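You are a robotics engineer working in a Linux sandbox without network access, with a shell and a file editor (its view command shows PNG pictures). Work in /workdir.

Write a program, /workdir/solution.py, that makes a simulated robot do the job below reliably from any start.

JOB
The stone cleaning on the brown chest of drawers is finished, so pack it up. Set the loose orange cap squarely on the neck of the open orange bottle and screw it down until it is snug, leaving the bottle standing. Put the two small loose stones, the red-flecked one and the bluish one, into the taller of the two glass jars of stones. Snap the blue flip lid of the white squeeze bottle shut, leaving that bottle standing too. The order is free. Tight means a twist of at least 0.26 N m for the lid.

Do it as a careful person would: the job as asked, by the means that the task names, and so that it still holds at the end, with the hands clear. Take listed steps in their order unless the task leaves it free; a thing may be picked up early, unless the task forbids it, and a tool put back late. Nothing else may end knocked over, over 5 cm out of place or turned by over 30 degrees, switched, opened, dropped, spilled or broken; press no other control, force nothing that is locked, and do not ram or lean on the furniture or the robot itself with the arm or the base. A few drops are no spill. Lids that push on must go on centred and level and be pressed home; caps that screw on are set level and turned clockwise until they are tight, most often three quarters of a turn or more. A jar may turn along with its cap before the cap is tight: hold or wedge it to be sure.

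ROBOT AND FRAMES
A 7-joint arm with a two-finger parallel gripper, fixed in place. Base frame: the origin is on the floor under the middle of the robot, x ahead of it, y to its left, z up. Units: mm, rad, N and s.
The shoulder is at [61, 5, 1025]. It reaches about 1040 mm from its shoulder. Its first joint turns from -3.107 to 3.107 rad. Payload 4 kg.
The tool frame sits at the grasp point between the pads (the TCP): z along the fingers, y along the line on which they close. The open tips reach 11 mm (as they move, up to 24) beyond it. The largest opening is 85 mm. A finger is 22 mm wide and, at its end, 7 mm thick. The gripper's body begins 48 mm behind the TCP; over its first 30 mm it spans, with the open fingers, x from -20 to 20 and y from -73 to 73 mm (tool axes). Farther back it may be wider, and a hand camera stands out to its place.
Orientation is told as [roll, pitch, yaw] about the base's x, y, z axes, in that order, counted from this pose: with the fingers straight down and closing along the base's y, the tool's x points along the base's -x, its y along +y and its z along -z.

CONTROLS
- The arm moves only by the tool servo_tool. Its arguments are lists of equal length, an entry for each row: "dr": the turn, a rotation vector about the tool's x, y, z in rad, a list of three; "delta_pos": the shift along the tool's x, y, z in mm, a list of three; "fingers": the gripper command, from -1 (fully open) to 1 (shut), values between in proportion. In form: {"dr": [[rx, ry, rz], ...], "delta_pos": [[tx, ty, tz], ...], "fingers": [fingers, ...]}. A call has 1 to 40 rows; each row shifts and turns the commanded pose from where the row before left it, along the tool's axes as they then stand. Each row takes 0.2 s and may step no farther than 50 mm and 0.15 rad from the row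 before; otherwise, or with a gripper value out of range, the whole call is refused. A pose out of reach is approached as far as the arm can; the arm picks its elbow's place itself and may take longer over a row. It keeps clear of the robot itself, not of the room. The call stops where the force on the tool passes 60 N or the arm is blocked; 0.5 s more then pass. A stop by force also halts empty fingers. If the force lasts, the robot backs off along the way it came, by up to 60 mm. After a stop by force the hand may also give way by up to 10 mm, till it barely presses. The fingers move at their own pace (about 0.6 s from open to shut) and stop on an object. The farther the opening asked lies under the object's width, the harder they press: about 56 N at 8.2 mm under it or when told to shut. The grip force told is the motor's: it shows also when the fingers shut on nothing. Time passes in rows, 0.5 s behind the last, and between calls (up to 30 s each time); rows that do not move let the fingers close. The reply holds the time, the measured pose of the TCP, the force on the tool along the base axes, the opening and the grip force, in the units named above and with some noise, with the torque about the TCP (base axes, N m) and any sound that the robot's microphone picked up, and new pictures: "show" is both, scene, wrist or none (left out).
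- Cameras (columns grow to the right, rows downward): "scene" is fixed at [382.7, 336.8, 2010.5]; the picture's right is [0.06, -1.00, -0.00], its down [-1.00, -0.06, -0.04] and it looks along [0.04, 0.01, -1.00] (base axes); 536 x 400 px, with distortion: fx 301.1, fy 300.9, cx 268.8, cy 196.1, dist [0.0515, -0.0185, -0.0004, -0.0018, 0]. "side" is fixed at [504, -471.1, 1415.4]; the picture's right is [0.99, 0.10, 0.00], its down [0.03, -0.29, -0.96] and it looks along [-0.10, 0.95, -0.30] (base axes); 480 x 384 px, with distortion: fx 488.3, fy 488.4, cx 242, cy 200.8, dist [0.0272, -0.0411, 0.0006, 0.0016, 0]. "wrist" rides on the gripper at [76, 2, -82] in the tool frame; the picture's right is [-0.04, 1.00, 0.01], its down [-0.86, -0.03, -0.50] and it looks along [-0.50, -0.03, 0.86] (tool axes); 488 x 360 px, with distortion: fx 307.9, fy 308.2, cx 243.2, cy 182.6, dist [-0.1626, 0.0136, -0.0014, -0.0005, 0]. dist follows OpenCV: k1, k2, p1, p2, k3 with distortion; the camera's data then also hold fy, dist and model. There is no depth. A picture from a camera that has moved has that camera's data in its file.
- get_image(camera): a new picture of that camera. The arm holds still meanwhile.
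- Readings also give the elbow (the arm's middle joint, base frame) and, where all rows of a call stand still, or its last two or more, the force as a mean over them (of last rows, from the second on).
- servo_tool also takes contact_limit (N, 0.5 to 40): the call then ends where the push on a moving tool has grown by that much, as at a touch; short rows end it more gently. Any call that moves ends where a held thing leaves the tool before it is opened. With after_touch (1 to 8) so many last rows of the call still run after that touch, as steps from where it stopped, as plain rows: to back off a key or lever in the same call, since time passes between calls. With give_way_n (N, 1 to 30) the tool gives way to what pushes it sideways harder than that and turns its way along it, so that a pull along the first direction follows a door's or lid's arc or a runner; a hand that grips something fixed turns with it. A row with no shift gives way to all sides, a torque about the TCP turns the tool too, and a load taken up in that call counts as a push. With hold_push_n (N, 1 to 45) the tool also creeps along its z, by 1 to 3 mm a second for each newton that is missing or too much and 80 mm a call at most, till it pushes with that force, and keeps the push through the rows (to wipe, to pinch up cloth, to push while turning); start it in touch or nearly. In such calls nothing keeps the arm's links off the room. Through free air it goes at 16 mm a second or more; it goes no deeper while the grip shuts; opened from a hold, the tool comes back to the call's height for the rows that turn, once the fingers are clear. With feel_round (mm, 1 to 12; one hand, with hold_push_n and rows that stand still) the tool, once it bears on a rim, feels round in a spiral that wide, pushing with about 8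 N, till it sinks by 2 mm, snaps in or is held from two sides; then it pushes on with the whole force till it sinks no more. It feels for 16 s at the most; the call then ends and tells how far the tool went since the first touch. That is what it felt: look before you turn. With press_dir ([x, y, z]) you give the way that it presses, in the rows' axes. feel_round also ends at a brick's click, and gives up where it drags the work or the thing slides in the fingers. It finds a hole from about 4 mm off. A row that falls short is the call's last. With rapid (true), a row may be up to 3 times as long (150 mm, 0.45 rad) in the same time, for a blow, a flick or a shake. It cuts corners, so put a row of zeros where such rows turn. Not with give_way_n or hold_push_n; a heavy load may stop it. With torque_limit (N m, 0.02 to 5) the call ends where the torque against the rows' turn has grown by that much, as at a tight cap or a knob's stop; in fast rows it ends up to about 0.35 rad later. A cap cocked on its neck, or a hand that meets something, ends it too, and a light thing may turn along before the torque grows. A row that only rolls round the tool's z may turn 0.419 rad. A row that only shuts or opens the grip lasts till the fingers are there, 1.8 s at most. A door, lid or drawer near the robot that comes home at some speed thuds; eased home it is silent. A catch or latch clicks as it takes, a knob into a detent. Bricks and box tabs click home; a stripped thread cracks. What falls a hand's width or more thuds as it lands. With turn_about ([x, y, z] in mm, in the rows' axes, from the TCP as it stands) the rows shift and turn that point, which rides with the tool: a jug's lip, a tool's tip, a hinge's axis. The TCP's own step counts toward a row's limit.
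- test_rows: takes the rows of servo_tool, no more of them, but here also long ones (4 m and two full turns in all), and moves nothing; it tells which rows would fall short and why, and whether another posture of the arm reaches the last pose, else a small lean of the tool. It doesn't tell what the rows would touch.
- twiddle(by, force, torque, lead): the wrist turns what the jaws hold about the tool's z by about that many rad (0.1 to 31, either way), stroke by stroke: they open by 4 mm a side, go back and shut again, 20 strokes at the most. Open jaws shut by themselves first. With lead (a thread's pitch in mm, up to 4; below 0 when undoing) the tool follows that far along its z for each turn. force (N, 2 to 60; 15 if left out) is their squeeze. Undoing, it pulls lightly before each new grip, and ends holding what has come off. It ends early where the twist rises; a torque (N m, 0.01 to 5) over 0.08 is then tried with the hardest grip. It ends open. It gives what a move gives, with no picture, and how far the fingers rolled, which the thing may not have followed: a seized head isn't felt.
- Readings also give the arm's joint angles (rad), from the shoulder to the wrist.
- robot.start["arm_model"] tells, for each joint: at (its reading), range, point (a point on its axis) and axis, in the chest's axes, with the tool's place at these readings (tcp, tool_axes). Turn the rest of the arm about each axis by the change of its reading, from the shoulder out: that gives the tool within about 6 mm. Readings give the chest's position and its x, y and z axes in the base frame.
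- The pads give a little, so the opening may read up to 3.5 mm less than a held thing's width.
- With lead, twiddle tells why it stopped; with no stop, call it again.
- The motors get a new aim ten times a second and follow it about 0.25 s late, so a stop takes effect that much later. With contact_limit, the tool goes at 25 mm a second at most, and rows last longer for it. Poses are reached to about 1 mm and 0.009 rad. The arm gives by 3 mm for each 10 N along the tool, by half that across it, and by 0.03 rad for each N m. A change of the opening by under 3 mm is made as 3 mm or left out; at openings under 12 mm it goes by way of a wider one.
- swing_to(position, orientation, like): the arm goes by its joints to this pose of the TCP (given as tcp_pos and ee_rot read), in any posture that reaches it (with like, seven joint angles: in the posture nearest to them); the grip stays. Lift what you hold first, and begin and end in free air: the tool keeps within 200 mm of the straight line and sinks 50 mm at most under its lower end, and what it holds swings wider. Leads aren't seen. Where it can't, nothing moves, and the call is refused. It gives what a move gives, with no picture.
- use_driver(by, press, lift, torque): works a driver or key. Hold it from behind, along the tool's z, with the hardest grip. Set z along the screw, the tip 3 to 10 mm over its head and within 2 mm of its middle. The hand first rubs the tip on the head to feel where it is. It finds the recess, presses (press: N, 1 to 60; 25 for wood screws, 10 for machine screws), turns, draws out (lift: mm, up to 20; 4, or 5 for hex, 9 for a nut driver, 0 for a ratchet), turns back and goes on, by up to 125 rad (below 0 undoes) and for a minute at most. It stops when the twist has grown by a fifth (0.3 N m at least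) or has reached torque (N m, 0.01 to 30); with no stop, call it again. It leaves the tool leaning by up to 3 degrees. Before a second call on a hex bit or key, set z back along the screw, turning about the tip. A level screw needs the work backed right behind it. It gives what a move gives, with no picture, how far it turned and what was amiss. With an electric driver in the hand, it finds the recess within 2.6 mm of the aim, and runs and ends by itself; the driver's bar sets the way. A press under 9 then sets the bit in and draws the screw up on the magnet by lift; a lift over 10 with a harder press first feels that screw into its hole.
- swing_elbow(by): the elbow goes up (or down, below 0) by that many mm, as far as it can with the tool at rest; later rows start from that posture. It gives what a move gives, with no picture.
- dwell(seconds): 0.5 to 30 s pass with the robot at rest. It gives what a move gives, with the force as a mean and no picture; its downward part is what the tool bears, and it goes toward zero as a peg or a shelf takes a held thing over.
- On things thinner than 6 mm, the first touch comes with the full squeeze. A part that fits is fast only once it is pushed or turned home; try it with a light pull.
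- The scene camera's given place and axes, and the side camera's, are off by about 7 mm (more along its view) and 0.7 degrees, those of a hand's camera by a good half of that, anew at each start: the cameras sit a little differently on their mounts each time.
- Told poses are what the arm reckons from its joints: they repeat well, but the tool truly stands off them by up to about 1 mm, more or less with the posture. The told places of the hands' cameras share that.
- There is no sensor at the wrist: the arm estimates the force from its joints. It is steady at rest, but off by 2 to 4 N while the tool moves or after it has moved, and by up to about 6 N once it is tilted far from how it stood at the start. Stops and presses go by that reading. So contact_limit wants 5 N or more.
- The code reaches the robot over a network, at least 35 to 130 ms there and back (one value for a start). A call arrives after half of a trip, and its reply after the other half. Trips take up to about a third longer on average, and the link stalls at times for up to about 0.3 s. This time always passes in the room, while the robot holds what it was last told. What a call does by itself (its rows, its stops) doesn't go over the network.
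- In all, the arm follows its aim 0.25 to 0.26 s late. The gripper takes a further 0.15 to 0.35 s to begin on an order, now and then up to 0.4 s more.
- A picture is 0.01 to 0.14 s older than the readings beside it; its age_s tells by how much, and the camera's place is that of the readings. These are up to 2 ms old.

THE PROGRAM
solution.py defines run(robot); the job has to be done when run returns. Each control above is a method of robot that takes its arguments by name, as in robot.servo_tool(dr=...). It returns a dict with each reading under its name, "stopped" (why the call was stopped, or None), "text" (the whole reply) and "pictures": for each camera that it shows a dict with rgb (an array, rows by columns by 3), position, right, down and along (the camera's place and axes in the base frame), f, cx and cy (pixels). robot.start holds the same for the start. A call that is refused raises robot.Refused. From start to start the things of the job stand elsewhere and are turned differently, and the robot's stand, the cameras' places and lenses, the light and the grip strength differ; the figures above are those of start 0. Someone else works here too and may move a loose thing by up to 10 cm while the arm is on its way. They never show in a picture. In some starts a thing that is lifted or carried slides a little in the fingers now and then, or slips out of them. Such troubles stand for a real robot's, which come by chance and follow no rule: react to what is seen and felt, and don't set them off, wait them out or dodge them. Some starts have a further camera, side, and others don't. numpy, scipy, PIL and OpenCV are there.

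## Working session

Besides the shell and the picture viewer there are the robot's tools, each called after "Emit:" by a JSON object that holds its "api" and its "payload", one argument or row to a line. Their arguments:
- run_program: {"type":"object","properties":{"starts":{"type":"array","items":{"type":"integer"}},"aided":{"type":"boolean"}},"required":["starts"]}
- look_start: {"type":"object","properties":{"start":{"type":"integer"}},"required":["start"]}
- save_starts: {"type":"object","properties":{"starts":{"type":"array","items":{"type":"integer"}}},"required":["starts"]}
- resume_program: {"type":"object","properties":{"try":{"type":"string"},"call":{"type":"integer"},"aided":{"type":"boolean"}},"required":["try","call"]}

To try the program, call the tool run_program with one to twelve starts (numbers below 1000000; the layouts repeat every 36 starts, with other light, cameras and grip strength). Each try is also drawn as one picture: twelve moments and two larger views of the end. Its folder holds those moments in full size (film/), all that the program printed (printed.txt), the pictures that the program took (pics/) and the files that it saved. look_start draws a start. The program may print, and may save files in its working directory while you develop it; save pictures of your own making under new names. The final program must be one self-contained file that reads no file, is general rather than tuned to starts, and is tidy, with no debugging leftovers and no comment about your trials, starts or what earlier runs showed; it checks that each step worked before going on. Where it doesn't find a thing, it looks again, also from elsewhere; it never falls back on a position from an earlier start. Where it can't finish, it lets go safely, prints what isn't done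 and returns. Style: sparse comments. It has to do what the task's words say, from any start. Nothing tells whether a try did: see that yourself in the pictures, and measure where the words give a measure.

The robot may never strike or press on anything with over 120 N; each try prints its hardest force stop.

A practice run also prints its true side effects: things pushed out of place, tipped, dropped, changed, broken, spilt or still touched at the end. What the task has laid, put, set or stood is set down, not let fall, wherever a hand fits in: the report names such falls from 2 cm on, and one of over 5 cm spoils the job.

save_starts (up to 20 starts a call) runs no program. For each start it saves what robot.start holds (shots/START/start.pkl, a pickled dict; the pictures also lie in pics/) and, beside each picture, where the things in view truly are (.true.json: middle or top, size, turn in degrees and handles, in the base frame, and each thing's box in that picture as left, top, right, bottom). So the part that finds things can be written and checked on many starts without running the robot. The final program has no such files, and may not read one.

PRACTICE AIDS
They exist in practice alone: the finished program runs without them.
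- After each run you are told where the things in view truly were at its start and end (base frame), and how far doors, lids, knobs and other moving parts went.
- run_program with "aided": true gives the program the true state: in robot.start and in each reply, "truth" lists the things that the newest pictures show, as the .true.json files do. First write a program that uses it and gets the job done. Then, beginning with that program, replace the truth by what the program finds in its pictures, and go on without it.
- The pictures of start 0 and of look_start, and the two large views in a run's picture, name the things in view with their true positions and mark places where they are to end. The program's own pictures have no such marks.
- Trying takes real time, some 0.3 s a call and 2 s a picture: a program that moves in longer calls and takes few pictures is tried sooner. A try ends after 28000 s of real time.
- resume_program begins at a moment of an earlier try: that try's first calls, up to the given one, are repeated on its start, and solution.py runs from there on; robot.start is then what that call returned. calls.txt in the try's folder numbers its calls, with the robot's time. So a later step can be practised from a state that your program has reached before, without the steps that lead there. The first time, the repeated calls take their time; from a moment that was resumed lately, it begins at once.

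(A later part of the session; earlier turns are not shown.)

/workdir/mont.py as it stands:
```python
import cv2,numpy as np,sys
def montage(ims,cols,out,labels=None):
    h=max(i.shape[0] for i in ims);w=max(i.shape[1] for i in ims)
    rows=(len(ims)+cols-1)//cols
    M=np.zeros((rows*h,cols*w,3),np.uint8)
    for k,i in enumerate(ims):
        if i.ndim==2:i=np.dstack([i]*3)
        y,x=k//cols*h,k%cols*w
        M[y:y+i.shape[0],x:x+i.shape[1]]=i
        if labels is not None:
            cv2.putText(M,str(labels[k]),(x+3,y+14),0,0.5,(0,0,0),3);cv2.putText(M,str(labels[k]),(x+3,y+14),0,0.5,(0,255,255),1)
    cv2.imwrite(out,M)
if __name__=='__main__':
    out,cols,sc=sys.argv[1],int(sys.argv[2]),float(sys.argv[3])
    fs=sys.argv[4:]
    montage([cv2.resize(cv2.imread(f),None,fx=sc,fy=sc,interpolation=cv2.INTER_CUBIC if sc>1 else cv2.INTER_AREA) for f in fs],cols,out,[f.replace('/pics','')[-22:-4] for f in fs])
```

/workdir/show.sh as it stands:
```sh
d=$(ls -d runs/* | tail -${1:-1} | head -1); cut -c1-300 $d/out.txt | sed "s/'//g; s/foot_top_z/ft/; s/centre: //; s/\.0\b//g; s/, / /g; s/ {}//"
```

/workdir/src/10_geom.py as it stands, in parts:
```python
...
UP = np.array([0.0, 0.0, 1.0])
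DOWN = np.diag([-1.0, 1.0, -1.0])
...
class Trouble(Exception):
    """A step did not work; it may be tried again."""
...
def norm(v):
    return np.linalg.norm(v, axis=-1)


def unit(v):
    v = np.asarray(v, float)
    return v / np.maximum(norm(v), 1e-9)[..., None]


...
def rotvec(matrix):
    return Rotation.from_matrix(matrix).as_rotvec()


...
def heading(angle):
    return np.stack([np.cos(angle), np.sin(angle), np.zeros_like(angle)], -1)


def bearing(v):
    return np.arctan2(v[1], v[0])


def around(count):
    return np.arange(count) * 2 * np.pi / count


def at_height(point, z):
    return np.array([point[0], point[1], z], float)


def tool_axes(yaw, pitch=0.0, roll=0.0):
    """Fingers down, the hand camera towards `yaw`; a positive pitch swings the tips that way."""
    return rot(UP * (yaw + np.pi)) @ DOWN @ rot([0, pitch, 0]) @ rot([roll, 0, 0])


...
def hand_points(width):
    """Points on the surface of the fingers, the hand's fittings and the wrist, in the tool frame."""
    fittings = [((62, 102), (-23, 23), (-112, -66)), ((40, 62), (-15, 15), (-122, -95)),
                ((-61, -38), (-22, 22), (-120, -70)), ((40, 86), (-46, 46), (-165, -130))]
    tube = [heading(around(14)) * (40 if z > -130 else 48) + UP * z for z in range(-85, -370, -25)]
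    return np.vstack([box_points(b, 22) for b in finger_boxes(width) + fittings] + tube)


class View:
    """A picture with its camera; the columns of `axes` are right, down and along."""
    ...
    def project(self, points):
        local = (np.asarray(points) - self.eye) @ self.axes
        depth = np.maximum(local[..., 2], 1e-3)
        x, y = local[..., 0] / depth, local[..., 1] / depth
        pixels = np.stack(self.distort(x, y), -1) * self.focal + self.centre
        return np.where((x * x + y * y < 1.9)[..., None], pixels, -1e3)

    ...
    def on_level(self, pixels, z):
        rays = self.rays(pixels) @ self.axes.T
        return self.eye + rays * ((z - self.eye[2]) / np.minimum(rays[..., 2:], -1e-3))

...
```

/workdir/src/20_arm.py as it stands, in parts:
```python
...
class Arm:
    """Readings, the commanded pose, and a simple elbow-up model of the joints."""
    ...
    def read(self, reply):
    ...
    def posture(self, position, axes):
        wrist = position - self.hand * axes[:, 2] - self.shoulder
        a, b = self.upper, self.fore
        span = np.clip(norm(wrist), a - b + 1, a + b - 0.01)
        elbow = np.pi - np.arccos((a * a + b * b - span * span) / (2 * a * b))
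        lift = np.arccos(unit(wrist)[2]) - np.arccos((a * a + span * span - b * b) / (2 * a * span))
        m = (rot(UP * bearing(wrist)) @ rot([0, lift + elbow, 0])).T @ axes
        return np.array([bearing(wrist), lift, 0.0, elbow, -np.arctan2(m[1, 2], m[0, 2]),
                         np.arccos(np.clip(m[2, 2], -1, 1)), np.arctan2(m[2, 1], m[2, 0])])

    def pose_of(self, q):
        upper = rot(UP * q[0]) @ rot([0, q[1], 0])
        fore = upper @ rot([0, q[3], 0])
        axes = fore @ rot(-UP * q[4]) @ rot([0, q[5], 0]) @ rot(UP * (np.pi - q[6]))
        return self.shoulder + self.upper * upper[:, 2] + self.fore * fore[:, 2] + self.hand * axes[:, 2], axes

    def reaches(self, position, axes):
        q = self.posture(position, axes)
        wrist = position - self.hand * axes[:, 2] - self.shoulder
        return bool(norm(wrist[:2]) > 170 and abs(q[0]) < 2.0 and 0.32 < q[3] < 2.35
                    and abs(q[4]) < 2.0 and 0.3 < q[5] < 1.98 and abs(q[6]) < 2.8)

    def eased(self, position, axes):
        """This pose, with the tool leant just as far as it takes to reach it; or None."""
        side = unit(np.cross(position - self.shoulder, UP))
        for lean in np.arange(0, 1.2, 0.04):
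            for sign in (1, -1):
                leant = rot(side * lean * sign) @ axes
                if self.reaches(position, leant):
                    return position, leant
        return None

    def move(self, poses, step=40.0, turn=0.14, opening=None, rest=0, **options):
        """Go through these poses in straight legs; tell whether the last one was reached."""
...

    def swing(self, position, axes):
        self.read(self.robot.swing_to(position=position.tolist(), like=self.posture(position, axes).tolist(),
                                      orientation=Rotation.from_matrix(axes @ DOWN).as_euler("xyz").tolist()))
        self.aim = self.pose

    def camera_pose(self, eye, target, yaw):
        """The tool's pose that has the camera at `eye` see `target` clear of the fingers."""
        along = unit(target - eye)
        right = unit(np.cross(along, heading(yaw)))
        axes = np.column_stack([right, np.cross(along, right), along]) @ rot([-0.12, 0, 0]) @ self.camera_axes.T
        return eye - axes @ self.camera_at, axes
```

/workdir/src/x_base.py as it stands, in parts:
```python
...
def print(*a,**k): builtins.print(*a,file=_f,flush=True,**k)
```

View /workdir/v/a.png

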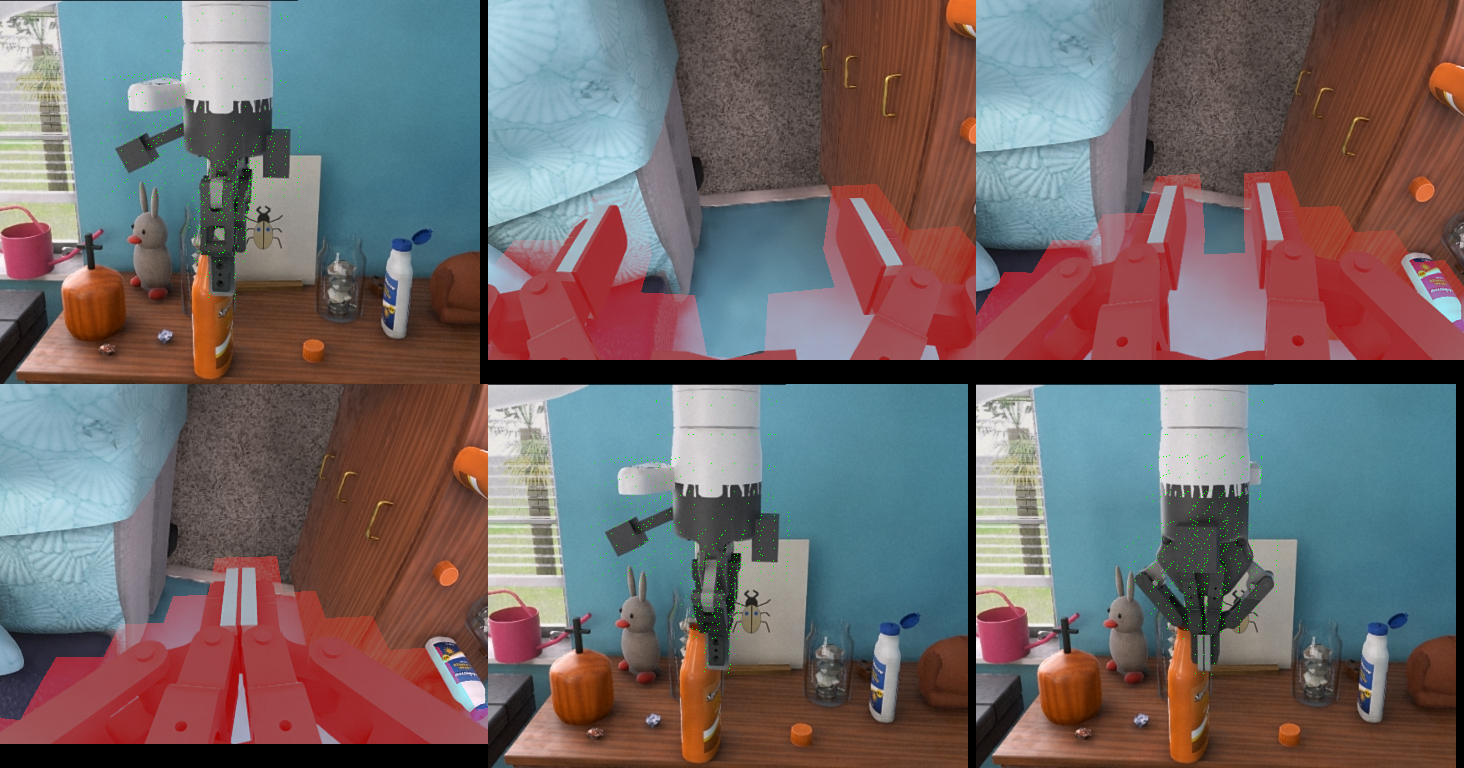

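```bash
cd /workdir; sed -i 's/((62, 102), (-23, 23), (-112, -66))/((58, 110), (-26, 26), (-112, -63))/' src/10_geom.py
cat > src/25_top.py <<'E'
# ---------------------------------------------------------------- the chest's top

def disc(radius):
    return cv2.getStructuringElement(cv2.MORPH_ELLIPSE, (2 * radius + 1,) * 2)


def morph(mask, operation, radius):
    return cv2.morphologyEx(mask.astype(np.uint8), operation, disc(radius)) > 0


def largest(mask, weights=None):
    labels, count = ndimage.label(mask)
    if not count:
        return mask
    return labels == 1 + np.argmax(ndimage.sum(mask if weights is None else weights, labels, range(1, count + 1)))


def log_colour(rgb, blur=0.7):
    """Per pixel: redness log(R/G), blueness log(B/G) and log brightness."""
    r, g, b = np.log(cv2.GaussianBlur(rgb.astype(np.float32), (0, 0), blur) + 6).transpose(2, 0, 1)
    return np.dstack([r - g, b - g, (r + g) / 2])


def brownish(view):
    colour = log_colour(view.rgb, 1.2)
    return (colour[..., 0] > 0.16) & (colour[..., 0] - colour[..., 1] > 0.33) & (colour[..., 1] < 0.05)


class Top:
    """The chest's top: a level rectangle whose second axis points to the wall behind it."""

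    def __init__(self, points, z, shoulder):
        (x, y), size, angle = cv2.minAreaRect(points[:, :2].astype(np.float32))
        self.z = z
        self.centre = np.array([x, y, z])
        back = heading(np.radians(angle) + (np.pi / 2 if size[0] > size[1] else 0))
        self.back = back if back @ (self.centre - shoulder) > 0 else -back
        self.along = np.cross(self.back, UP)
        self.axes = np.column_stack([self.along, self.back, UP])
        self.half = np.array([max(size), min(size)]) / 2

    def point(self, local):
        return self.centre + np.asarray(local, float) @ self.axes.T

    def local(self, points):
        return (points - self.centre) @ self.axes

    def holds(self, points, margin=0.0):
        return np.all(np.abs(self.local(points)[..., :2]) < self.half - margin, -1)


def rough_top(scene, shoulder):
    """The big brown patch in the overhead picture, put at a common furniture height."""
    rows, columns = np.indices(scene.rgb.shape[:2])
    central = np.exp(-((columns - scene.centre[0]) ** 2 + (rows - scene.centre[1]) ** 2) / (2 * 130.0 ** 2))
    wood = largest(morph(morph(brownish(scene), cv2.MORPH_OPEN, 2), cv2.MORPH_CLOSE, 3), central)
    if wood.sum() < 3000:
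        raise Trouble("the chest of drawers is not in view")
    z = 800.0
    return Top(scene.on_level(np.argwhere(wood)[::5, ::-1], z), z, shoulder)


E
cat > t2.py <<'E'
import pickle
for f in ['10_geom','20_arm','25_top']: exec(open(f'src/{f}.py').read())
from mont import montage
ims=[]
for s in range(20):
    d=pickle.load(open(f'shots/{s}/start.pkl','rb')); v=View(d['pictures']['scene'])
    t=rough_top(v,np.array([60,0,1025.])); im=v.rgb[...,::-1].copy(); m=brownish(v); im[m,1]=150
    cv2.polylines(im,[v.project(t.point([[a*t.half[0],b*t.half[1],0] for a,b in [(1,1),(1,-1),(-1,-1),(-1,1)]])).astype(np.int32)],False,(0,0,255),2)
    ims.append(cv2.resize(im,None,fx=.6,fy=.6,interpolation=cv2.INTER_AREA)); print(s,t.centre.round(),t.half.round(),t.back.round(2))
montage(ims,5,'v/a.png',range(20))
E
python3 t2.py
```

```text
0 [538. 493. 800.] [563. 237.] [-0.06  1.    0.  ]
1 [668. 381. 800.] [456. 185.] [0.06 1.   0.  ]
2 [562. -81. 800.] [578. 244.] [ 0.76 -0.66 -0.  ]
3 [533. 436. 800.] [461. 228.] [-0.12  0.99  0.  ]
4 [515. 294. 800.] [589. 231.] [ 1.   -0.08 -0.  ]
5 [475. 167. 800.] [474. 195.] [ 0.99 -0.11 -0.  ]
6 [593. 413. 800.] [471. 202.] [0.02 1.   0.  ]
7 [417. 235. 800.] [440. 183.] [0.99 0.11 0.  ]
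8 [648. 393. 800.] [478. 201.] [0.07 1.   0.  ]
9 [446. 103. 800.] [441. 197.] [ 1.   -0.01 -0.  ]
10 [600. 390. 800.] [459. 185.] [0.07 1.   0.  ]
11 [ 343. -656.  800.] [493. 209.] [ 1.   -0.09 -0.  ]
12 [520. 496. 800.] [492. 194.] [-0.11  0.99  0.  ]
13 [365.  72. 800.] [628. 246.] [0.97 0.22 0.  ]
14 [653. 336. 800.] [450. 213.] [0.11 0.99 0.  ]
15 [540. -62. 800.] [604. 247.] [ 1.   -0.08 -0.  ]
16 [729. -27. 800.] [544. 217.] [0.69 0.72 0.  ]
17 [ 389. -567.  800.] [488. 197.] [ 1.   -0.06 -0.  ]
18 [638. 473. 800.] [456. 183.] [-0.03  1.    0.  ]
19 [419. 251. 800.] [559. 238.] [1.   0.01 0.  ]
```

View /workdir/v/a.png

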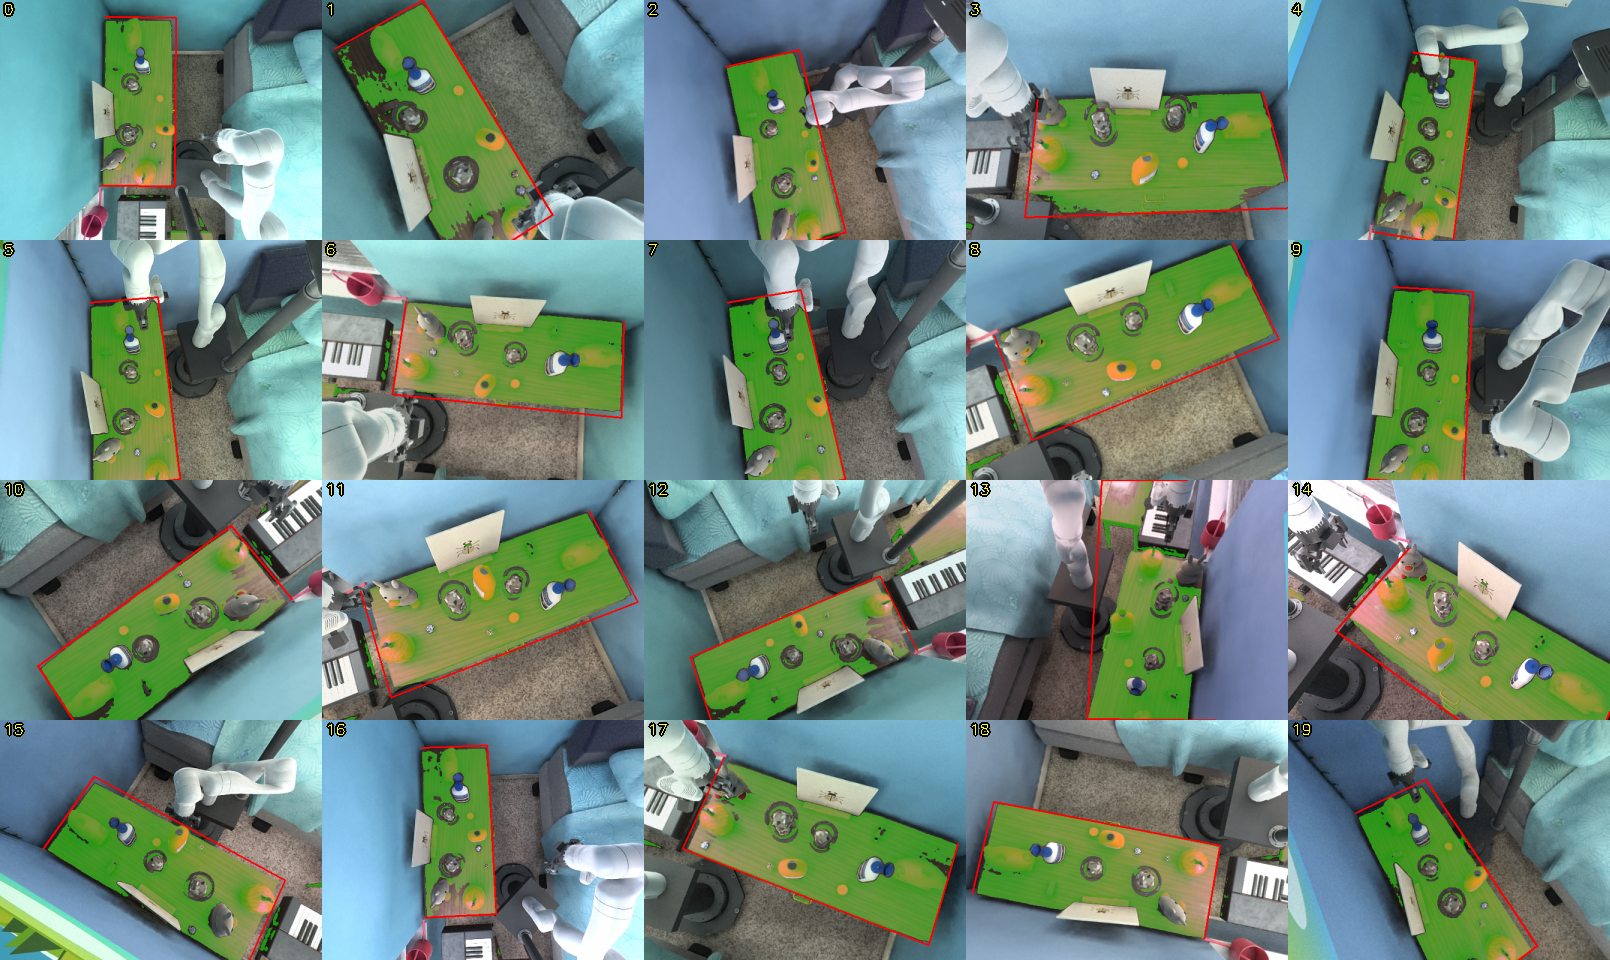

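```bash
cd /workdir; python3 - <<'E'
s=open('src/25_top.py').read()
a=s.index('def brownish'); b=s.index('class Top')
s=s[:a]+s[b:]
a=s.index('    wood = largest('); b=s.index('    if wood.sum()')
s=s[:a]+'''    colour = log_colour(scene.rgb, 1.5)
    warmth = 2 * colour[..., 0] - colour[..., 1]
    dull, warm = np.percentile(warmth, 45), np.percentile(warmth[central > 0.7], 80)
    wood = morph(warmth > max(warm - 0.55, (warm + dull) / 2), cv2.MORPH_OPEN, 2)
    wood = largest(morph(ndimage.binary_fill_holes(morph(wood, cv2.MORPH_CLOSE, 3)), cv2.MORPH_OPEN, 8), central)
'''+s[b:]
open('src/25_top.py','w').write(s)
E
python3 t2.py | tr '\n' ';'
cat > src/x_log.py <<'E'
import pickle, builtins
_f=open('out.txt','w')
def print(*a,**k): builtins.print(*a,file=_f,flush=True,**k)
np.set_printoptions(precision=2,suppress=True,linewidth=200)
LOG=[]; TRUTH={}; TAG=['']
class Spy:
    def __init__(s,r):
        s._r=r; s.start=r.start; s.Refused=r.Refused; s._note('start',{},r.start)
    def _note(s,n,k,o):
        LOG.append((n,TAG[0],k,o))
        for t in o.get('truth') or []: TRUTH[t['name']]=t
    def __getattr__(s,n):
        def f(**k):
            o=getattr(s._r,n)(**k); s._note(n,k,o); return o
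        return f
_run=run
def run(robot):
    try: _run(Spy(robot))
    except Exception:
        import traceback; print(traceback.format_exc()); builtins.print('EXCEPTION')
    finally: pickle.dump(LOG,open('log.pkl','wb'))
E
cat > src/e5.py <<'E'
def best_view(arm,eye,target,want):
    for pull in np.arange(0,0.9,0.04):
        e=eye+at_height(arm.shoulder+unit(at_height(eye-arm.shoulder,0))*450-eye,0)*pull
        c=[arm.camera_pose(e,target,y) for y in around(24)]
        c=[p for p in c if arm.reaches(*p) and p[1][2,2]<-0.45]
        if c: return min(c,key=lambda p:abs(arm.posture(*p)[6]-want)),pull
    return None,1
def travel(arm,pose):
    a,b=arm.posture(*arm.aim),arm.posture(*pose)
    n=int(np.abs(a-b).max()/0.25)+2
    ok=arm.move([arm.pose_of(a+(b-a)*t) for t in np.linspace(0,1,n+1)[1:]],rest=2,show='wrist')
    print(ok,arm.reply['time'],arm.position,arm.position-pose[0],rotvec(arm.axes.T@pose[1])*1000,arm.joints,arm.joints-b, '' if ok else arm.reply['text'][-300:])
def run(robot):
    arm=Arm(robot)
    top=rough_top(View(robot.start['pictures']['scene']),arm.shoulder)
    if arm.position[2]<1250: print(arm.move([(at_height(arm.position,1250),arm.axes)]))
    near=np.clip(top.local(arm.shoulder)[0],-200,200)
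    TAG[0]='first'
    for i,(s,w) in enumerate([(-130,-1.2),(0,0),(130,1.2)]):
        pose,pull=best_view(arm,top.point([near+s,-120+abs(s)*0.3,600]),top.point([near*0.7,0,0]),w)
        if i==0: arm.swing(*pose)
        travel(arm,pose)
    z=TRUTH['tall jar']['foot_top_z'][0]
    v=View(robot.start['pictures']['scene'])
    corners=top.point([[a*top.half[0],b*top.half[1],0] for a in(1,-1) for b in (1,-1)])
    top=Top(v.on_level(v.project(corners),z),z,arm.shoulder)
    TAG[0]='survey'
    for b,ss in [(-0.9,[.8,.4,0,-.4,-.8]),(0.15,[-.9,-.6,-.3,0,.3,.6])]:
        for s in ss:
            pose,pull=best_view(arm,top.point([s*top.half[0],b*top.half[1],500]),top.point([s*0.8*top.half[0],0,0]),0)
            print(s,b,pull,end=' ')
            if pose: travel(arm,pose)
    robot.get_image(camera='scene')
E
cat src/10_geom.py src/20_arm.py src/25_top.py src/e5.py src/x_log.py > solution.py
```

```text
Traceback (most recent call last):
  File "/workdir/t2.py", line 7, in <module>
    t=rough_top(v,np.array([60,0,1025.])); im=v.rgb[...,::-1].copy(); m=brownish(v); im[m,1]=150
                                                                        ^^^^^^^^
NameError: name 'brownish' is not defined
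```

Emit:
{"api": "run_program", "payload": {
  "starts": [0,4],
  "aided": true
}}

```text
start 0: the program ran to its end; ended at 0 s after 1 calls; force stops 0; side effects: none; picture: runs/006_start0/film.png
truly, at the start (base frame, mm): cleaner bottle middle [368.0, 316.0, 975.0], turned 84.0 degrees; jasper stone middle [155.0, 325.0, 856.0], turned -39.0 degrees; tall jar middle [324.0, 510.0, 968.0], turned -94.0 degrees; sodalite stone middle [259.0, 379.0, 855.0], turned 137.0 degrees; cream cleanser flip lid middle [767.0, 477.0, 1056.0], turned to 142.6 degrees (shut 0.0, open 150.0)
truly, at the end (base frame, mm): cleaner bottle middle [368.0, 316.0, 975.0], turned 84.0 degrees; jasper stone middle [155.0, 325.0, 856.0], turned -39.0 degrees; tall jar middle [324.0, 510.0, 968.0], turned -94.0 degrees; sodalite stone middle [259.0, 379.0, 855.0], turned 137.0 degrees; cream cleanser flip lid middle [767.0, 477.0, 1056.0], turned to 142.6 degrees (shut 0.0, open 150.0)
truly, parts that move: cream cleanser flip lid turns from 0 (shut) to 150 (open) degrees: 142.6 at the start, 142.6 to 142.6 on the way, 142.6 at the end
EXCEPTION

start 4: the program ran to its end; ended at 44 s after 17 calls; force stops 0; side effects: none; picture: runs/006_start4/film.png
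truly, at the start (base frame, mm): cleaner bottle middle [387.0, 639.0, 995.0], turned 158.0 degrees; jasper stone middle [421.0, 458.0, 873.0], turned 108.0 degrees; tall jar middle [534.0, 467.0, 988.0], turned -167.0 degrees; sodalite stone middle [507.0, 573.0, 873.0], turned -5.0 degrees; cream cleanser flip lid middle [454.0, 56.0, 1096.0], turned to 145.3 degrees (shut 0.0, open 150.0); cream cleanser middle [457.0, 99.0, 974.0], turned 176.0 degrees; field stone middle [514.0, 287.0, 971.0], turned 82.0 degrees; baseball glove middle [505.0, -98.0, 947.0], turned 176.0 degrees; field stone middle [512.0, 287.0, 941.0], turned -145.0 degrees; short jar middle [511.0, 288.0, 953.0], turned -166.0 degrees; model car middle [628.0, 87.0, 874.0], turned 176.0 degrees; field stone middle [509.0, 289.0, 911.0], turned 34.0 degrees; field stone middle [511.0, 290.0, 881.0], turned -140.0 degrees; lid middle [397.0, 293.0, 875.0], turned 173.0 degrees; mounted sketch middle [703.0, 328.0, 1032.0], turned -93.0 degrees; field stone middle [535.0, 469.0, 1031.0], turned -45.0 degrees
truly, at the end (base frame, mm): cleaner bottle middle [387.0, 639.0, 995.0], turned 158.0 degrees; jasper stone middle [421.0, 458.0, 873.0], turned 108.0 degrees; tall jar middle [534.0, 467.0, 988.0], turned -167.0 degrees; sodalite stone middle [507.0, 573.0, 873.0], turned -5.0 degrees; cream cleanser flip lid middle [454.0, 56.0, 1096.0], turned to 145.3 degrees (shut 0.0, open 150.0); cream cleanser middle [457.0, 99.0, 974.0], turned 176.0 degrees; baseball glove middle [505.0, -98.0, 947.0], turned 176.0 degrees; field stone middle [514.0, 287.0, 971.0], turned 82.0 degrees; model car middle [628.0, 87.0, 874.0], turned 176.0 degrees; field stone middle [512.0, 287.0, 941.0], turned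 -145.0 degrees; short jar middle [511.0, 288.0, 953.0], turned -166.0 degrees
truly, parts that move: cream cleanser flip lid turns from 0 (shut) to 150 (open) degrees: 145.3 at the start, 145.3 to 145.3 on the way, 145.3 at the end
```

```bash
cd /workdir; sh show.sh 2; sh show.sh 1;  d=$(ls -d runs/* | tail -1); python3 mont.py v/a.png 5 0.66 $(ls $d/pics/*wrist.png | grep -v /000_ )
```

```text
Traceback (most recent call last):
  File "solution.py" line 384 in run
    try: _run(Spy(robot))
         ~~~~^^^^^^^^^^^^
  File "solution.py" line 354 in run
    if i==0: arm.swing(*pose)
             ~~~~~~~~~^^^^^^^
  File "solution.py" line 261 in swing
    self.read(self.robot.swing_to(position=position.tolist() like=self.posture(position axes).tolist(),
              ~~~~~~~~~~~~~~~~~~~^^^^^^^^^^^^^^^^^^^^^^^^^^^^^^^^^^^^^^^^^^^^^^^^^^^^^^^^^^^^^^^^^^^^^^^^
  File "solution.py" line 380 in f
    o=getattr(s._r,n)(**k); s._note(n,k,o); return o
Refused: it found no way there; nothing moved

True
True 15.4 [ 383.   238.8 1293.4] [ 0.48  0.44 -0.12] [ 4.52 -6.05 -3.45] [ 1.01  0.17  0.02  0.98  0.5   1.88 -1.12] [ 0.02  0.    0.02  0.    0.   -0.    0.  ] 
True 17 [ 341.9  134.5 1295.8] [-0.34  0.56 -0.03] [-0.16 -2.94 -1.06] [ 0.91 -0.23  0.07  1.37  0.4   1.65 -1.11] [ 0.11 -0.    0.07  0.    0.03  0.01 -0.03] 
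True 20.6 [ 367.6  -26.1 1292.1] [-0.18  0.27  0.28] [ 3.33  1.63 -3.9 ] [ 1.1  -0.51  0.94  1.37 -0.03  1.61  0.54] [ 1.83 -0.42  0.94  0.02  0.64 -0.25 -0.66] 
0.8 -0.9 0 True 22.8 [ 241.  -116.2 1251.8] [0.02 0.95 0.45] [ 0.42 -3.5   0.41] [ 0.42 -0.84  0.51  1.74  0.12  1.45  0.29] [ 2.11 -0.53  0.51  0.02  0.87 -0.53 -1.35] 
0.4 -0.9 0 False 25.5 [ 237.5 -121.4 1250.7] [ -33.31 -256.81   -7.83] [-297.59   23.42  715.67] [ 0.75 -0.96  0.36  1.73  0.41  1.55 -0.11] [-0.71 -0.65  0.36  0.08 -0.29 -0.25  1.86] omething up to 62 N
chest position: [-0.1 0 1024.8]
chest axes: [[1 0 0] [0 1 0] [0 0 1]]
hardest press of base trunk or arm so far: 62 N
stops so far: 1
stopped in row 1: the arm was blocked (upper arm on something outside); the commanded pose is now the measured one
0 -0.9 0 True 30.1 [ 289.4  276.9 1258.4] [-0.28 -0.44 -0.22] [ 0.05 -0.48 -2.78] [ 1.44 -0.23  0.14  1.54  0.48  1.41 -0.2 ] [ 0.21 -0.01  0.14  0.01  0.06  0.02 -0.05] 
-0.4 -0.9 0 False 34.2 [ 307.2  372.9 1281.1] [  -6.53 -114.09   14.44] [  25.85  -48.27 -135.18] [ 3.08 -0.19  1.54  1.24  0.68  1.59 -0.21] [ 1.77 -0.56  1.54  0.42  0.29 -0.03 -0.3 ] : joint 1 at its end (1 is at the shoulder); short by 10 mm and 0.017 rad)
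joints allow a turn about the tools z of: [2.967 -3.316]
chest position: [-0.1 0 1024.8]
chest axes: [[1 0 0] [0 1 0] [0 0 1]]
hardest press of base trunk or arm so far: 62 N
stops so far: 1
-0.8 -0.9 0.32 False 35.2 [ 307.3  374.6 1282. ] [   4.91 -239.17   19.57] [  26.25   71.36 -144.34] [ 3.05 -0.12  1.63  1.24  0.57  1.52 -0.14] [ 1.65 -0.76  1.63  0.84  0.14 -0.12 -0.22] : joint 1 at its end (1 is at the shoulder); short by 24 mm and 0.017 rad)
joints allow a turn about the tools z of: [2.967 -3.316]
chest position: [-0.1 0 1024.8]
chest axes: [[1 0 0] [0 1 0] [0 0 1]]
hardest press of base trunk or arm so far: 62 N
stops so far: 1
-0.9 0.15 0.48 False 36 [ 308.2  375.8 1283.3] [-114.8  -209.63   30.58] [266.43 107.96 263.32] [ 3.07 -0.12  1.65  1.24  0.58  1.53 -0.14] [ 2.04 -0.72  1.65  0.73  0.56  0.08 -0.11] : joint 1 at its end (1 is at the shoulder); short by 30 mm and 0.052 rad)
joints allow a turn about the tools z of: [2.967 -3.316]
chest position: [-0.1 0 1024.8]
chest axes: [[1 0 0] [0 1 0] [0 0 1]]
hardest press of base trunk or arm so far: 62 N
stops so far: 1
-0.6 0.15 0.4 False 36.8 [ 309.1  376.9 1284. ] [-134.1  -119.61   27.41] [277.99 -30.6  245.34] [ 3.05 -0.12  1.64  1.24  0.57  1.52 -0.14] [ 2.15 -0.66  1.64  0.71  0.61 -0.11 -0.22] : joint 1 at its end (1 is at the shoulder); short by 21 mm and 0.052 rad)
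joints allow a turn about the tools z of: [2.967 -3.316]
chest position: [-0.1 0 1024.8]
chest axes: [[1 0 0] [0 1 0] [0 0 1]]
hardest press of base trunk or arm so far: 62 N
stops so far: 1
-0.3 0.15 0.2 False 37.6 [ 311.1  376.9 1285. ] [-155.75  -33.27   22.08] [ 219.99 -215.06  470.27] [ 3.04 -0.12  1.64  1.24  0.57  1.51 -0.15] [ 2.26 -0.68  1.64  0.82  0.58 -0.35 -0.07] : joint 1 at its end (1 is at the shoulder); short by 28 mm and 0.122 rad)
joints allow a turn about the tools z of: [2.967 -3.316]
chest position: [-0.1 0 1024.8]
chest axes: [[1 0 0] [0 1 0] [0 0 1]]
hardest press of base trunk or arm so far: 62 N
stops so far: 1
0 0.15 0 False 38.4 [ 313.6  375.8 1285.4] [-161.24   90.55   19.44] [ 155.05 -287.43  708.74] [ 3.07 -0.13  1.66  1.23  0.58  1.53 -0.15] [ 2.48 -0.48  1.66  0.49  0.6  -0.26 -0.  ] : joint 1 at its end (1 is at the shoulder); short by 19 mm and 0.087 rad)
joints allow a turn about the tools z of: [2.967 -3.316]
chest position: [-0.1 0 1024.8]
chest axes: [[1 0 0] [0 1 0] [0 0 1]]
hardest press of base trunk or arm so far: 62 N
stops so far: 1
0.3 0.15 0 True 41.4 [ 460.   135.6 1265.6] [-0.4  -0.85 -0.41] [-0.36  2.46 -2.48] [ 2.39 -0.26  1.74  1.09  0.27  1.71 -0.35] [ 2.12 -0.37  1.74  0.03  0.35  0.02 -0.24] 
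0.6 0.15 0 True 43.6 [ 449.3  -13.1 1267.3] [-0.11 -0.64 -0.69] [-5.02  4.92 -1.16] [ 1.74 -0.21  1.58  1.15  0.11  1.72 -0.19] [ 1.9  -0.27  1.58  0.03  0.29 -0.01 -0.22] 
```

View /workdir/v/a.png

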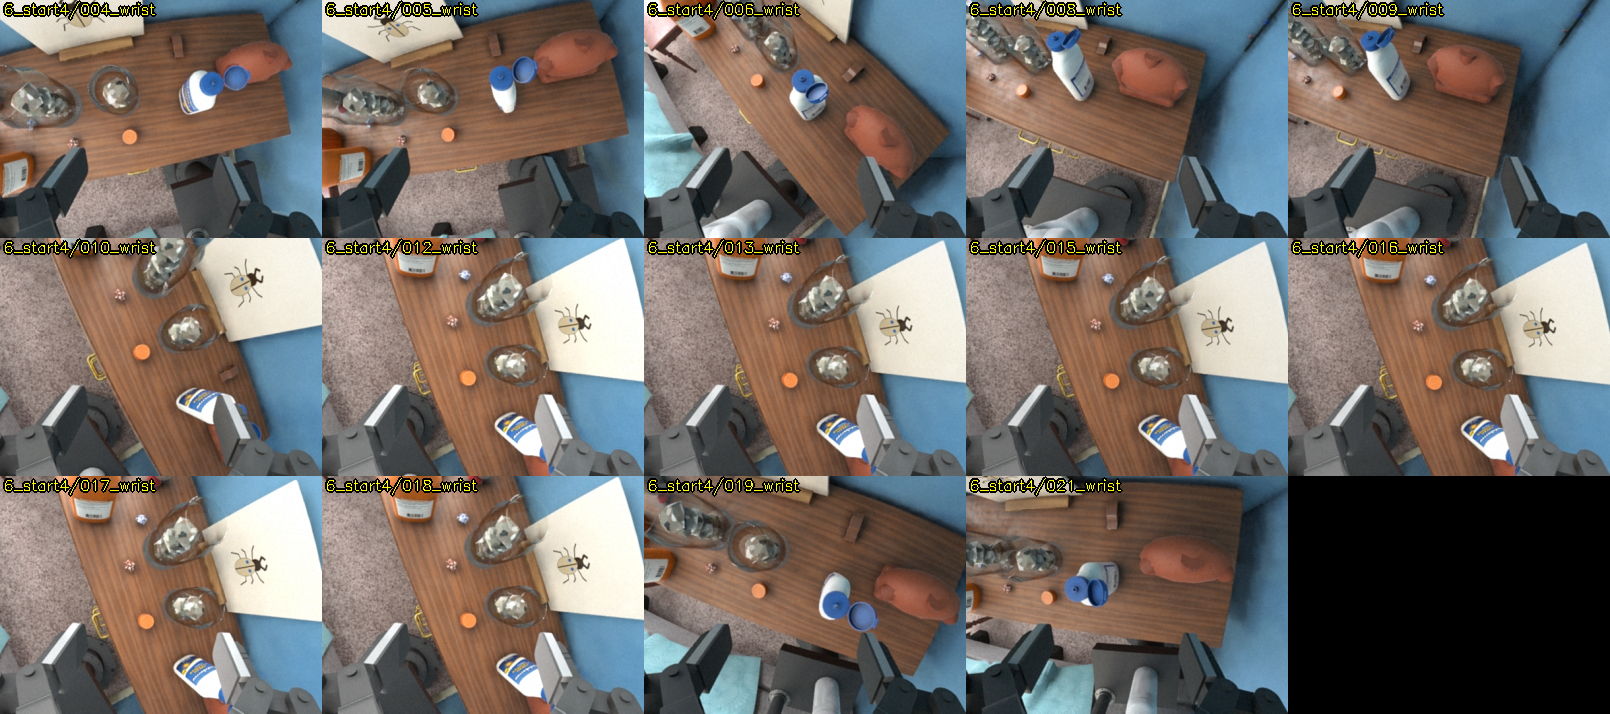

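```bash
cd /workdir; sed -i 's/; m=brownish(v); im\[m,1\]=150//' t2.py; python3 t2.py | tr -d '.' | tr '\n' ';'; python3 - <<'E'
s=open('src/20_arm.py').read()
a=s.index('        wrist = position - self.hand * axes[:, 2] - self.shoulder\n        return bool'); b=s.index('    def eased')
s=s[:a]+'''        return bool(abs(q[0]) < 2.0 and q[1] > 0.17 and 0.32 < q[3] < 2.35
                    and abs(q[4]) < 2.0 and 0.3 < q[5] < 1.95 and abs(q[6]) < 2.75)

'''+s[b:]
a=s.index('    def swing'); b=s.index('    def camera_pose')
s=s[:a]+'''    def swing(self, position, axes):
        """Go by the joints into the elbow-up posture; tell whether the arm found a way."""
        try:
            self.read(self.robot.swing_to(position=position.tolist(), like=self.posture(position, axes).tolist(),
                                          orientation=Rotation.from_matrix(axes @ DOWN).as_euler("xyz").tolist()))
        except self.robot.Refused:
            return False
        self.aim = self.pose if self.stopped else (position, axes)
        return not self.stopped

'''+s[b:]
open('src/20_arm.py','w').write(s)
s=open('src/e5.py').read()
s=s.replace("min(c,key=lambda p:abs(arm.posture(*p)[6]-want))","min(c,key=lambda p:abs(arm.posture(*p)[6]-want)*0.5+0.5*norm(arm.posture(*p)-arm.joints))")
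s=s.replace("""    print(ok,""","""    if abs(arm.joints[2])>0.35: print('recentre',arm.joints[2],arm.swing(*pose))
    print(ok,""").replace("arm.reply['text'][-300:]","arm.stopped").replace("arm.position,arm.position-pose[0],rotvec(arm.axes.T@pose[1])*1000,","")
s=s.replace("        if i==0: arm.swing(*pose)\n","")
s=s.replace("    near=np","""    azm=bearing(arm.position-arm.shoulder); spin=np.clip(arm.posture(*arm.pose)[6],-2.4,2.4)
    for r,z,k in [(400,1260,1),(440,1260,.5),(400,1230,0),(460,1230,1)]:
        ok=arm.swing(at_height(arm.shoulder+heading(azm)*r,z),tool_axes(azm+spin*k)); print('swing',ok,arm.joints)
        if ok: break
    near=np""")
open('src/e5.py','w').write(s)
E
cat src/10_geom.py src/20_arm.py src/25_top.py src/e5.py src/x_log.py > solution.py
```

```text
0 [534 494 800] [563 238] [-006  1    0  ];1 [655 374 800] [472 198] [006 1   0  ];2 [501  26 800] [623 362] [ 076 -065 -0  ];3 [530 431 800] [461 234] [-012  099  0  ];4 [500 292 800] [593 250] [ 1   -008 -0  ];5 [468 173 800] [469 204] [ 099 -011 -0  ];6 [592 410 800] [473 205] [003 1   0  ];7 [410 237 800] [439 191] [099 012 0  ];8 [646 389 800] [479 204] [007 1   0  ];9 [443 103 800] [442 200] [ 1   -001 -0  ];10 [601 387 800] [459 192] [006 1   0  ];11 [ 340 -658  800] [492 212] [ 1  -01 -0 ];12 [502 484 800] [512 206] [-011  099  0  ];13 [ 409 -167  800] [421 225] [1   004 0  ];14 [653 335 800] [452 213] [011 099 0  ];15 [541 -55 800] [606 248] [ 1   -008 -0  ];16 [693  -7 800] [584 233] [069 072 0  ];17 [ 375 -567  800] [489 211] [ 1   -005 -0  ];18 [636 466 800] [455 192] [-003  1    0  ];19 [418 253 800] [559 241] [1   001 0  ];
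```

Emit:
{"api": "run_program", "payload": {
  "starts": [0,4],
  "aided": true
}}

```text
start 0: the program ran to its end; ended at 50 s after 19 calls; force stops 0; side effects: none; picture: runs/007_start0/film.png
truly, at the start (base frame, mm): cleaner bottle middle [368.0, 316.0, 975.0], turned 84.0 degrees; jasper stone middle [155.0, 325.0, 856.0], turned -39.0 degrees; tall jar middle [324.0, 510.0, 968.0], turned -94.0 degrees; sodalite stone middle [259.0, 379.0, 855.0], turned 137.0 degrees; cream cleanser flip lid middle [767.0, 477.0, 1056.0], turned to 142.6 degrees (shut 0.0, open 150.0)
truly, at the end (base frame, mm): cleaner bottle middle [368.0, 316.0, 975.0], turned 84.0 degrees; jasper stone middle [155.0, 325.0, 856.0], turned -39.0 degrees; tall jar middle [324.0, 510.0, 968.0], turned -94.0 degrees; sodalite stone middle [259.0, 379.0, 855.0], turned 137.0 degrees; cream cleanser flip lid middle [767.0, 477.0, 1056.0], turned to 142.6 degrees (shut 0.0, open 150.0); field stone middle [618.0, 533.0, 952.0], turned -157.0 degrees; cream cleanser middle [729.0, 475.0, 945.0], turned -86.0 degrees; field stone middle [619.0, 531.0, 922.0], turned -24.0 degrees; short jar middle [618.0, 530.0, 934.0], turned -45.0 degrees; field stone middle [619.0, 528.0, 893.0], turned 155.0 degrees; field stone middle [617.0, 529.0, 863.0], turned -19.0 degrees; lid middle [557.0, 360.0, 857.0], turned -92.0 degrees; mounted sketch middle [438.0, 651.0, 1011.0], turned 8.0 degrees; baseball glove middle [915.0, 548.0, 928.0], turned -86.0 degrees; field stone middle [323.0, 512.0, 1011.0], turned 28.0 degrees; model car middle [716.0, 644.0, 860.0], turned -86.0 degrees
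truly, parts that move: cream cleanser flip lid turns from 0 (shut) to 150 (open) degrees: 142.6 at the start, 142.6 to 142.6 on the way, 142.6 at the end

start 4: the program ran to its end; ended at 55 s after 20 calls; force stops 0; side effects: none; picture: runs/007_start4/film.png
truly, at the start (base frame, mm): cleaner bottle middle [387.0, 639.0, 995.0], turned 158.0 degrees; jasper stone middle [421.0, 458.0, 873.0], turned 108.0 degrees; tall jar middle [534.0, 467.0, 988.0], turned -167.0 degrees; sodalite stone middle [507.0, 573.0, 873.0], turned -5.0 degrees; cream cleanser flip lid middle [454.0, 56.0, 1096.0], turned to 145.3 degrees (shut 0.0, open 150.0); cream cleanser middle [457.0, 99.0, 974.0], turned 176.0 degrees; field stone middle [514.0, 287.0, 971.0], turned 82.0 degrees; baseball glove middle [505.0, -98.0, 947.0], turned 176.0 degrees; field stone middle [512.0, 287.0, 941.0], turned -145.0 degrees; short jar middle [511.0, 288.0, 953.0], turned -166.0 degrees; model car middle [628.0, 87.0, 874.0], turned 176.0 degrees; field stone middle [509.0, 289.0, 911.0], turned 34.0 degrees; field stone middle [511.0, 290.0, 881.0], turned -140.0 degrees; lid middle [397.0, 293.0, 875.0], turned 173.0 degrees; mounted sketch middle [703.0, 328.0, 1032.0], turned -93.0 degrees; field stone middle [535.0, 469.0, 1031.0], turned -45.0 degrees
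truly, at the end (base frame, mm): cleaner bottle middle [387.0, 639.0, 995.0], turned 158.0 degrees; jasper stone middle [421.0, 458.0, 873.0], turned 108.0 degrees; tall jar middle [534.0, 467.0, 988.0], turned -167.0 degrees; sodalite stone middle [507.0, 573.0, 873.0], turned -5.0 degrees; cream cleanser flip lid middle [454.0, 56.0, 1096.0], turned to 145.3 degrees (shut 0.0, open 150.0); cream cleanser middle [457.0, 99.0, 974.0], turned 176.0 degrees; baseball glove middle [505.0, -98.0, 947.0], turned 176.0 degrees; field stone middle [514.0, 287.0, 971.0], turned 82.0 degrees; field stone middle [512.0, 287.0, 941.0], turned -145.0 degrees; short jar middle [511.0, 288.0, 953.0], turned -166.0 degrees; model car middle [628.0, 87.0, 874.0], turned 176.0 degrees
truly, parts that move: cream cleanser flip lid turns from 0 (shut) to 150 (open) degrees: 145.3 at the start, 145.3 to 145.3 on the way, 145.3 at the end
```

```bash
cd /workdir; sh show.sh 2 | tr -s ' '; sh show.sh 1 | tr -s ' '
```

```text
swing True [0.38 0.29 0. 0.81 0. 2.04 2.4 ]
True 9.9 [ 0.77 0.23 -0.19 0.81 -0.22 1.83 1.66] [-0.12 0.01 -0.19 -0. 0.06 -0.01 -0.03] 
True 12.1 [ 0.45 0.26 -0.08 0.92 -0.53 1.75 1.51] [-0.05 0.01 -0.08 -0.01 0.03 -0. -0.01] 
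True 14.8 [ 0.49 0.55 0. 0.45 -0.56 1.91 0.84] [-0. 0. 0. -0. -0. 0. 0.01] 
0.8 -0.9 0.36 True 18.2 [ 0.23 0.78 0.19 0.38 -0.66 1.34 0.22] [ 0.04 0.01 0.19 -0.02 -0.17 0.04 0.03] 
0.4 -0.9 0.08 True 19.8 [ 0.29 0.74 0.19 0.33 -0.61 1.59 0.1 ] [ 0.03 -0. 0.19 0. -0.16 0.01 0.03] 
0 -0.9 0 True 22.3 [ 0.82 0.2 0.32 1.14 -0.18 1.29 -0.55] [ 0.23 0. 0.32 0. -0.1 0.01 0.07] 
-0.4 -0.9 0 True 26.1 [ 1.35 0.18 0.35 1.01 0.15 1.78 -1.99] [ 0.25 -0. 0.35 0.01 -0.08 -0.01 0.07] 
-0.8 -0.9 0.28 recentre -0.927 False
False 30.6 [ 1.05 0.27 -0.93 1.06 0.62 2. -2.57] [-0.74 0.1 -0.93 -0.04 0.19 0.07 -0.12] None
-0.9 0.15 0 recentre -1.503 False
True 34.9 [ 1.16 0.51 -1.5 1.11 1.09 1.99 -1.09] [-0.77 0.31 -1.5 -0.03 0.61 0.35 -0.37] 
-0.6 0.15 0 recentre -1.443 True
True 41.5 [ 1.44 0.17 -0.04 1.15 0.3 1.49 -0.33] [-0.03 -0. -0.04 -0. 0. -0. 0. ] 
-0.3 0.15 0 True 43.7 [1.08 0.34 0.02 0.89 0.09 1.51 0.06] [ 0.01 -0. 0.02 0. -0.02 -0. 0.01] 
0 0.15 0.08 True 45.8 [0.9 0.63 0.08 0.42 0.03 1.69 0.01] [ 0.01 -0.01 0.08 0.02 -0.06 -0.01 0.02] 
0.3 0.15 0.28 True 47.6 [ 0.69 0.68 0.04 0.39 -0.05 1.55 0.15] [ 0.01 0.01 0.04 -0.03 -0.03 0.02 0.01] 
0.6 0.15 0.4 True 49.5 [ 0.64 0.69 0.09 0.46 -0.03 1.33 -0.04] [ 0.02 0.01 0.09 -0.01 -0.08 0.01 0.03] 
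True
swing True [ 0.17 0.28 -0.03 0.82 0.01 2.03 2.39]
True 11.4 [ 1.08 0.17 0.12 0.98 0.47 1.88 -1.1 ] [ 0.09 -0. 0.12 0. -0.03 -0.01 0.02] 
True 13.7 [ 0.89 0.18 0.26 0.89 0.3 1.92 -1.38] [ 0.18 -0. 0.26 0. -0.06 -0.01 0.05] 
recentre 0.464 True
True 21.1 [-0.53 0.18 0.01 1. -0.62 1.95 0.95] [ 0. 0. 0.01 -0. -0. 0. 0. ] 
0.8 -0.9 1 0.4 -0.9 0.48 True 27.8 [ 0.78 0.18 -0.15 1.06 0.52 1.95 -2.17] [-0.11 0.01 -0.15 -0. 0.03 0.01 -0.02] 
0 -0.9 0 recentre -0.391 True
True 32.2 [ 1.45 0.25 -0.04 1.13 0.73 1.86 -1.97] [-0.03 0. -0.04 0. 0.01 0.01 -0. ] 
-0.4 -0.9 0 True 36.3 [ 1.22 0.39 -0.3 0.84 0.63 1.65 -0.29] [-0.16 0.02 -0.3 -0.01 0.14 0.04 -0.07] 
-0.8 -0.9 0.32 True 38.4 [ 1.32 0.66 -0.31 0.41 0.68 1.66 0.02] [-0.07 0.01 -0.31 0. 0.25 0.02 -0.05] 
-0.9 0.15 0.48 recentre -0.442 True
True 42.5 [ 1.02 0.6 -0.01 0.51 0.03 1.45 -0.04] [-0.01 -0. -0.01 -0. 0.01 0. -0. ] 
-0.6 0.15 0.4 True 44.3 [ 0.88 0.54 -0.04 0.53 -0.01 1.62 0.07] [-0.01 -0. -0.04 0. 0.02 -0. -0.01] 
-0.3 0.15 0.2 True 46.2 [ 0.79 0.56 0.01 0.42 -0.02 1.86 -0.07] [-0. -0. 0.01 0. -0.01 -0. 0. ] 
0 0.15 0 True 48.5 [ 0.61 0.35 0.05 0.74 -0.04 1.79 -0.13] [ 0.02 -0. 0.05 0. -0.03 0. 0.02] 
0.3 0.15 0 True 51.1 [ 0.6 0.2 0.21 0.94 0.07 1.79 -0.72] [ 0.14 -0. 0.21 0.01 -0.06 -0. 0.04] 
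0.6 0.15 0 recentre 0.363 True
True 55.1 [ 0.13 0.2 0.01 0.92 0.11 1.87 -0.94] [ 0.01 0. 0.01 -0. -0. 0. 0.01] 
```

Emit:
{"api": "save_starts", "payload": {
  "starts": [36,37,38,39,40,41,42,43,44,45,46,47,48,49,50,51,52,53,54,55]
}}

```text
shots/36: start.pkl, pics/000_scene.true.json, pics/000_wrist.true.json, pics/000_side.true.json
shots/37: start.pkl, pics/000_scene.true.json, pics/000_wrist.true.json, pics/000_side.true.json
shots/38: start.pkl, pics/000_scene.true.json, pics/000_wrist.true.json, pics/000_side.true.json
shots/39: start.pkl, pics/000_scene.true.json, pics/000_wrist.true.json, pics/000_side.true.json
shots/40: start.pkl, pics/000_scene.true.json, pics/000_wrist.true.json, pics/000_side.true.json
shots/41: start.pkl, pics/000_scene.true.json, pics/000_wrist.true.json, pics/000_side.true.json
shots/42: start.pkl, pics/000_scene.true.json, pics/000_wrist.true.json, pics/000_side.true.json
shots/43: start.pkl, pics/000_scene.true.json, pics/000_wrist.true.json, pics/000_side.true.json
shots/44: start.pkl, pics/000_scene.true.json, pics/000_wrist.true.json, pics/000_side.true.json
shots/45: start.pkl, pics/000_scene.true.json, pics/000_wrist.true.json, pics/000_side.true.json
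shots/46: start.pkl, pics/000_scene.true.json, pics/000_wrist.true.json, pics/000_side.true.json
shots/47: start.pkl, pics/000_scene.true.json, pics/000_wrist.true.json, pics/000_side.true.json
shots/48: start.pkl, pics/000_scene.true.json, pics/000_wrist.true.json, pics/000_side.true.json
shots/49: start.pkl, pics/000_scene.true.json, pics/000_wrist.true.json, pics/000_side.true.json
shots/50: start.pkl, pics/000_scene.true.json, pics/000_wrist.true.json, pics/000_side.true.json
shots/51: start.pkl, pics/000_scene.true.json, pics/000_wrist.true.json, pics/000_side.true.json
shots/52: start.pkl, pics/000_scene.true.json, pics/000_wrist.true.json, pics/000_side.true.json
shots/53: start.pkl, pics/000_scene.true.json, pics/000_wrist.true.json, pics/000_side.true.json
shots/54: start.pkl, pics/000_scene.true.json, pics/000_wrist.true.json, pics/000_side.true.json
shots/55: start.pkl, pics/000_scene.true.json, pics/000_wrist.true.json, pics/000_side.true.json
```

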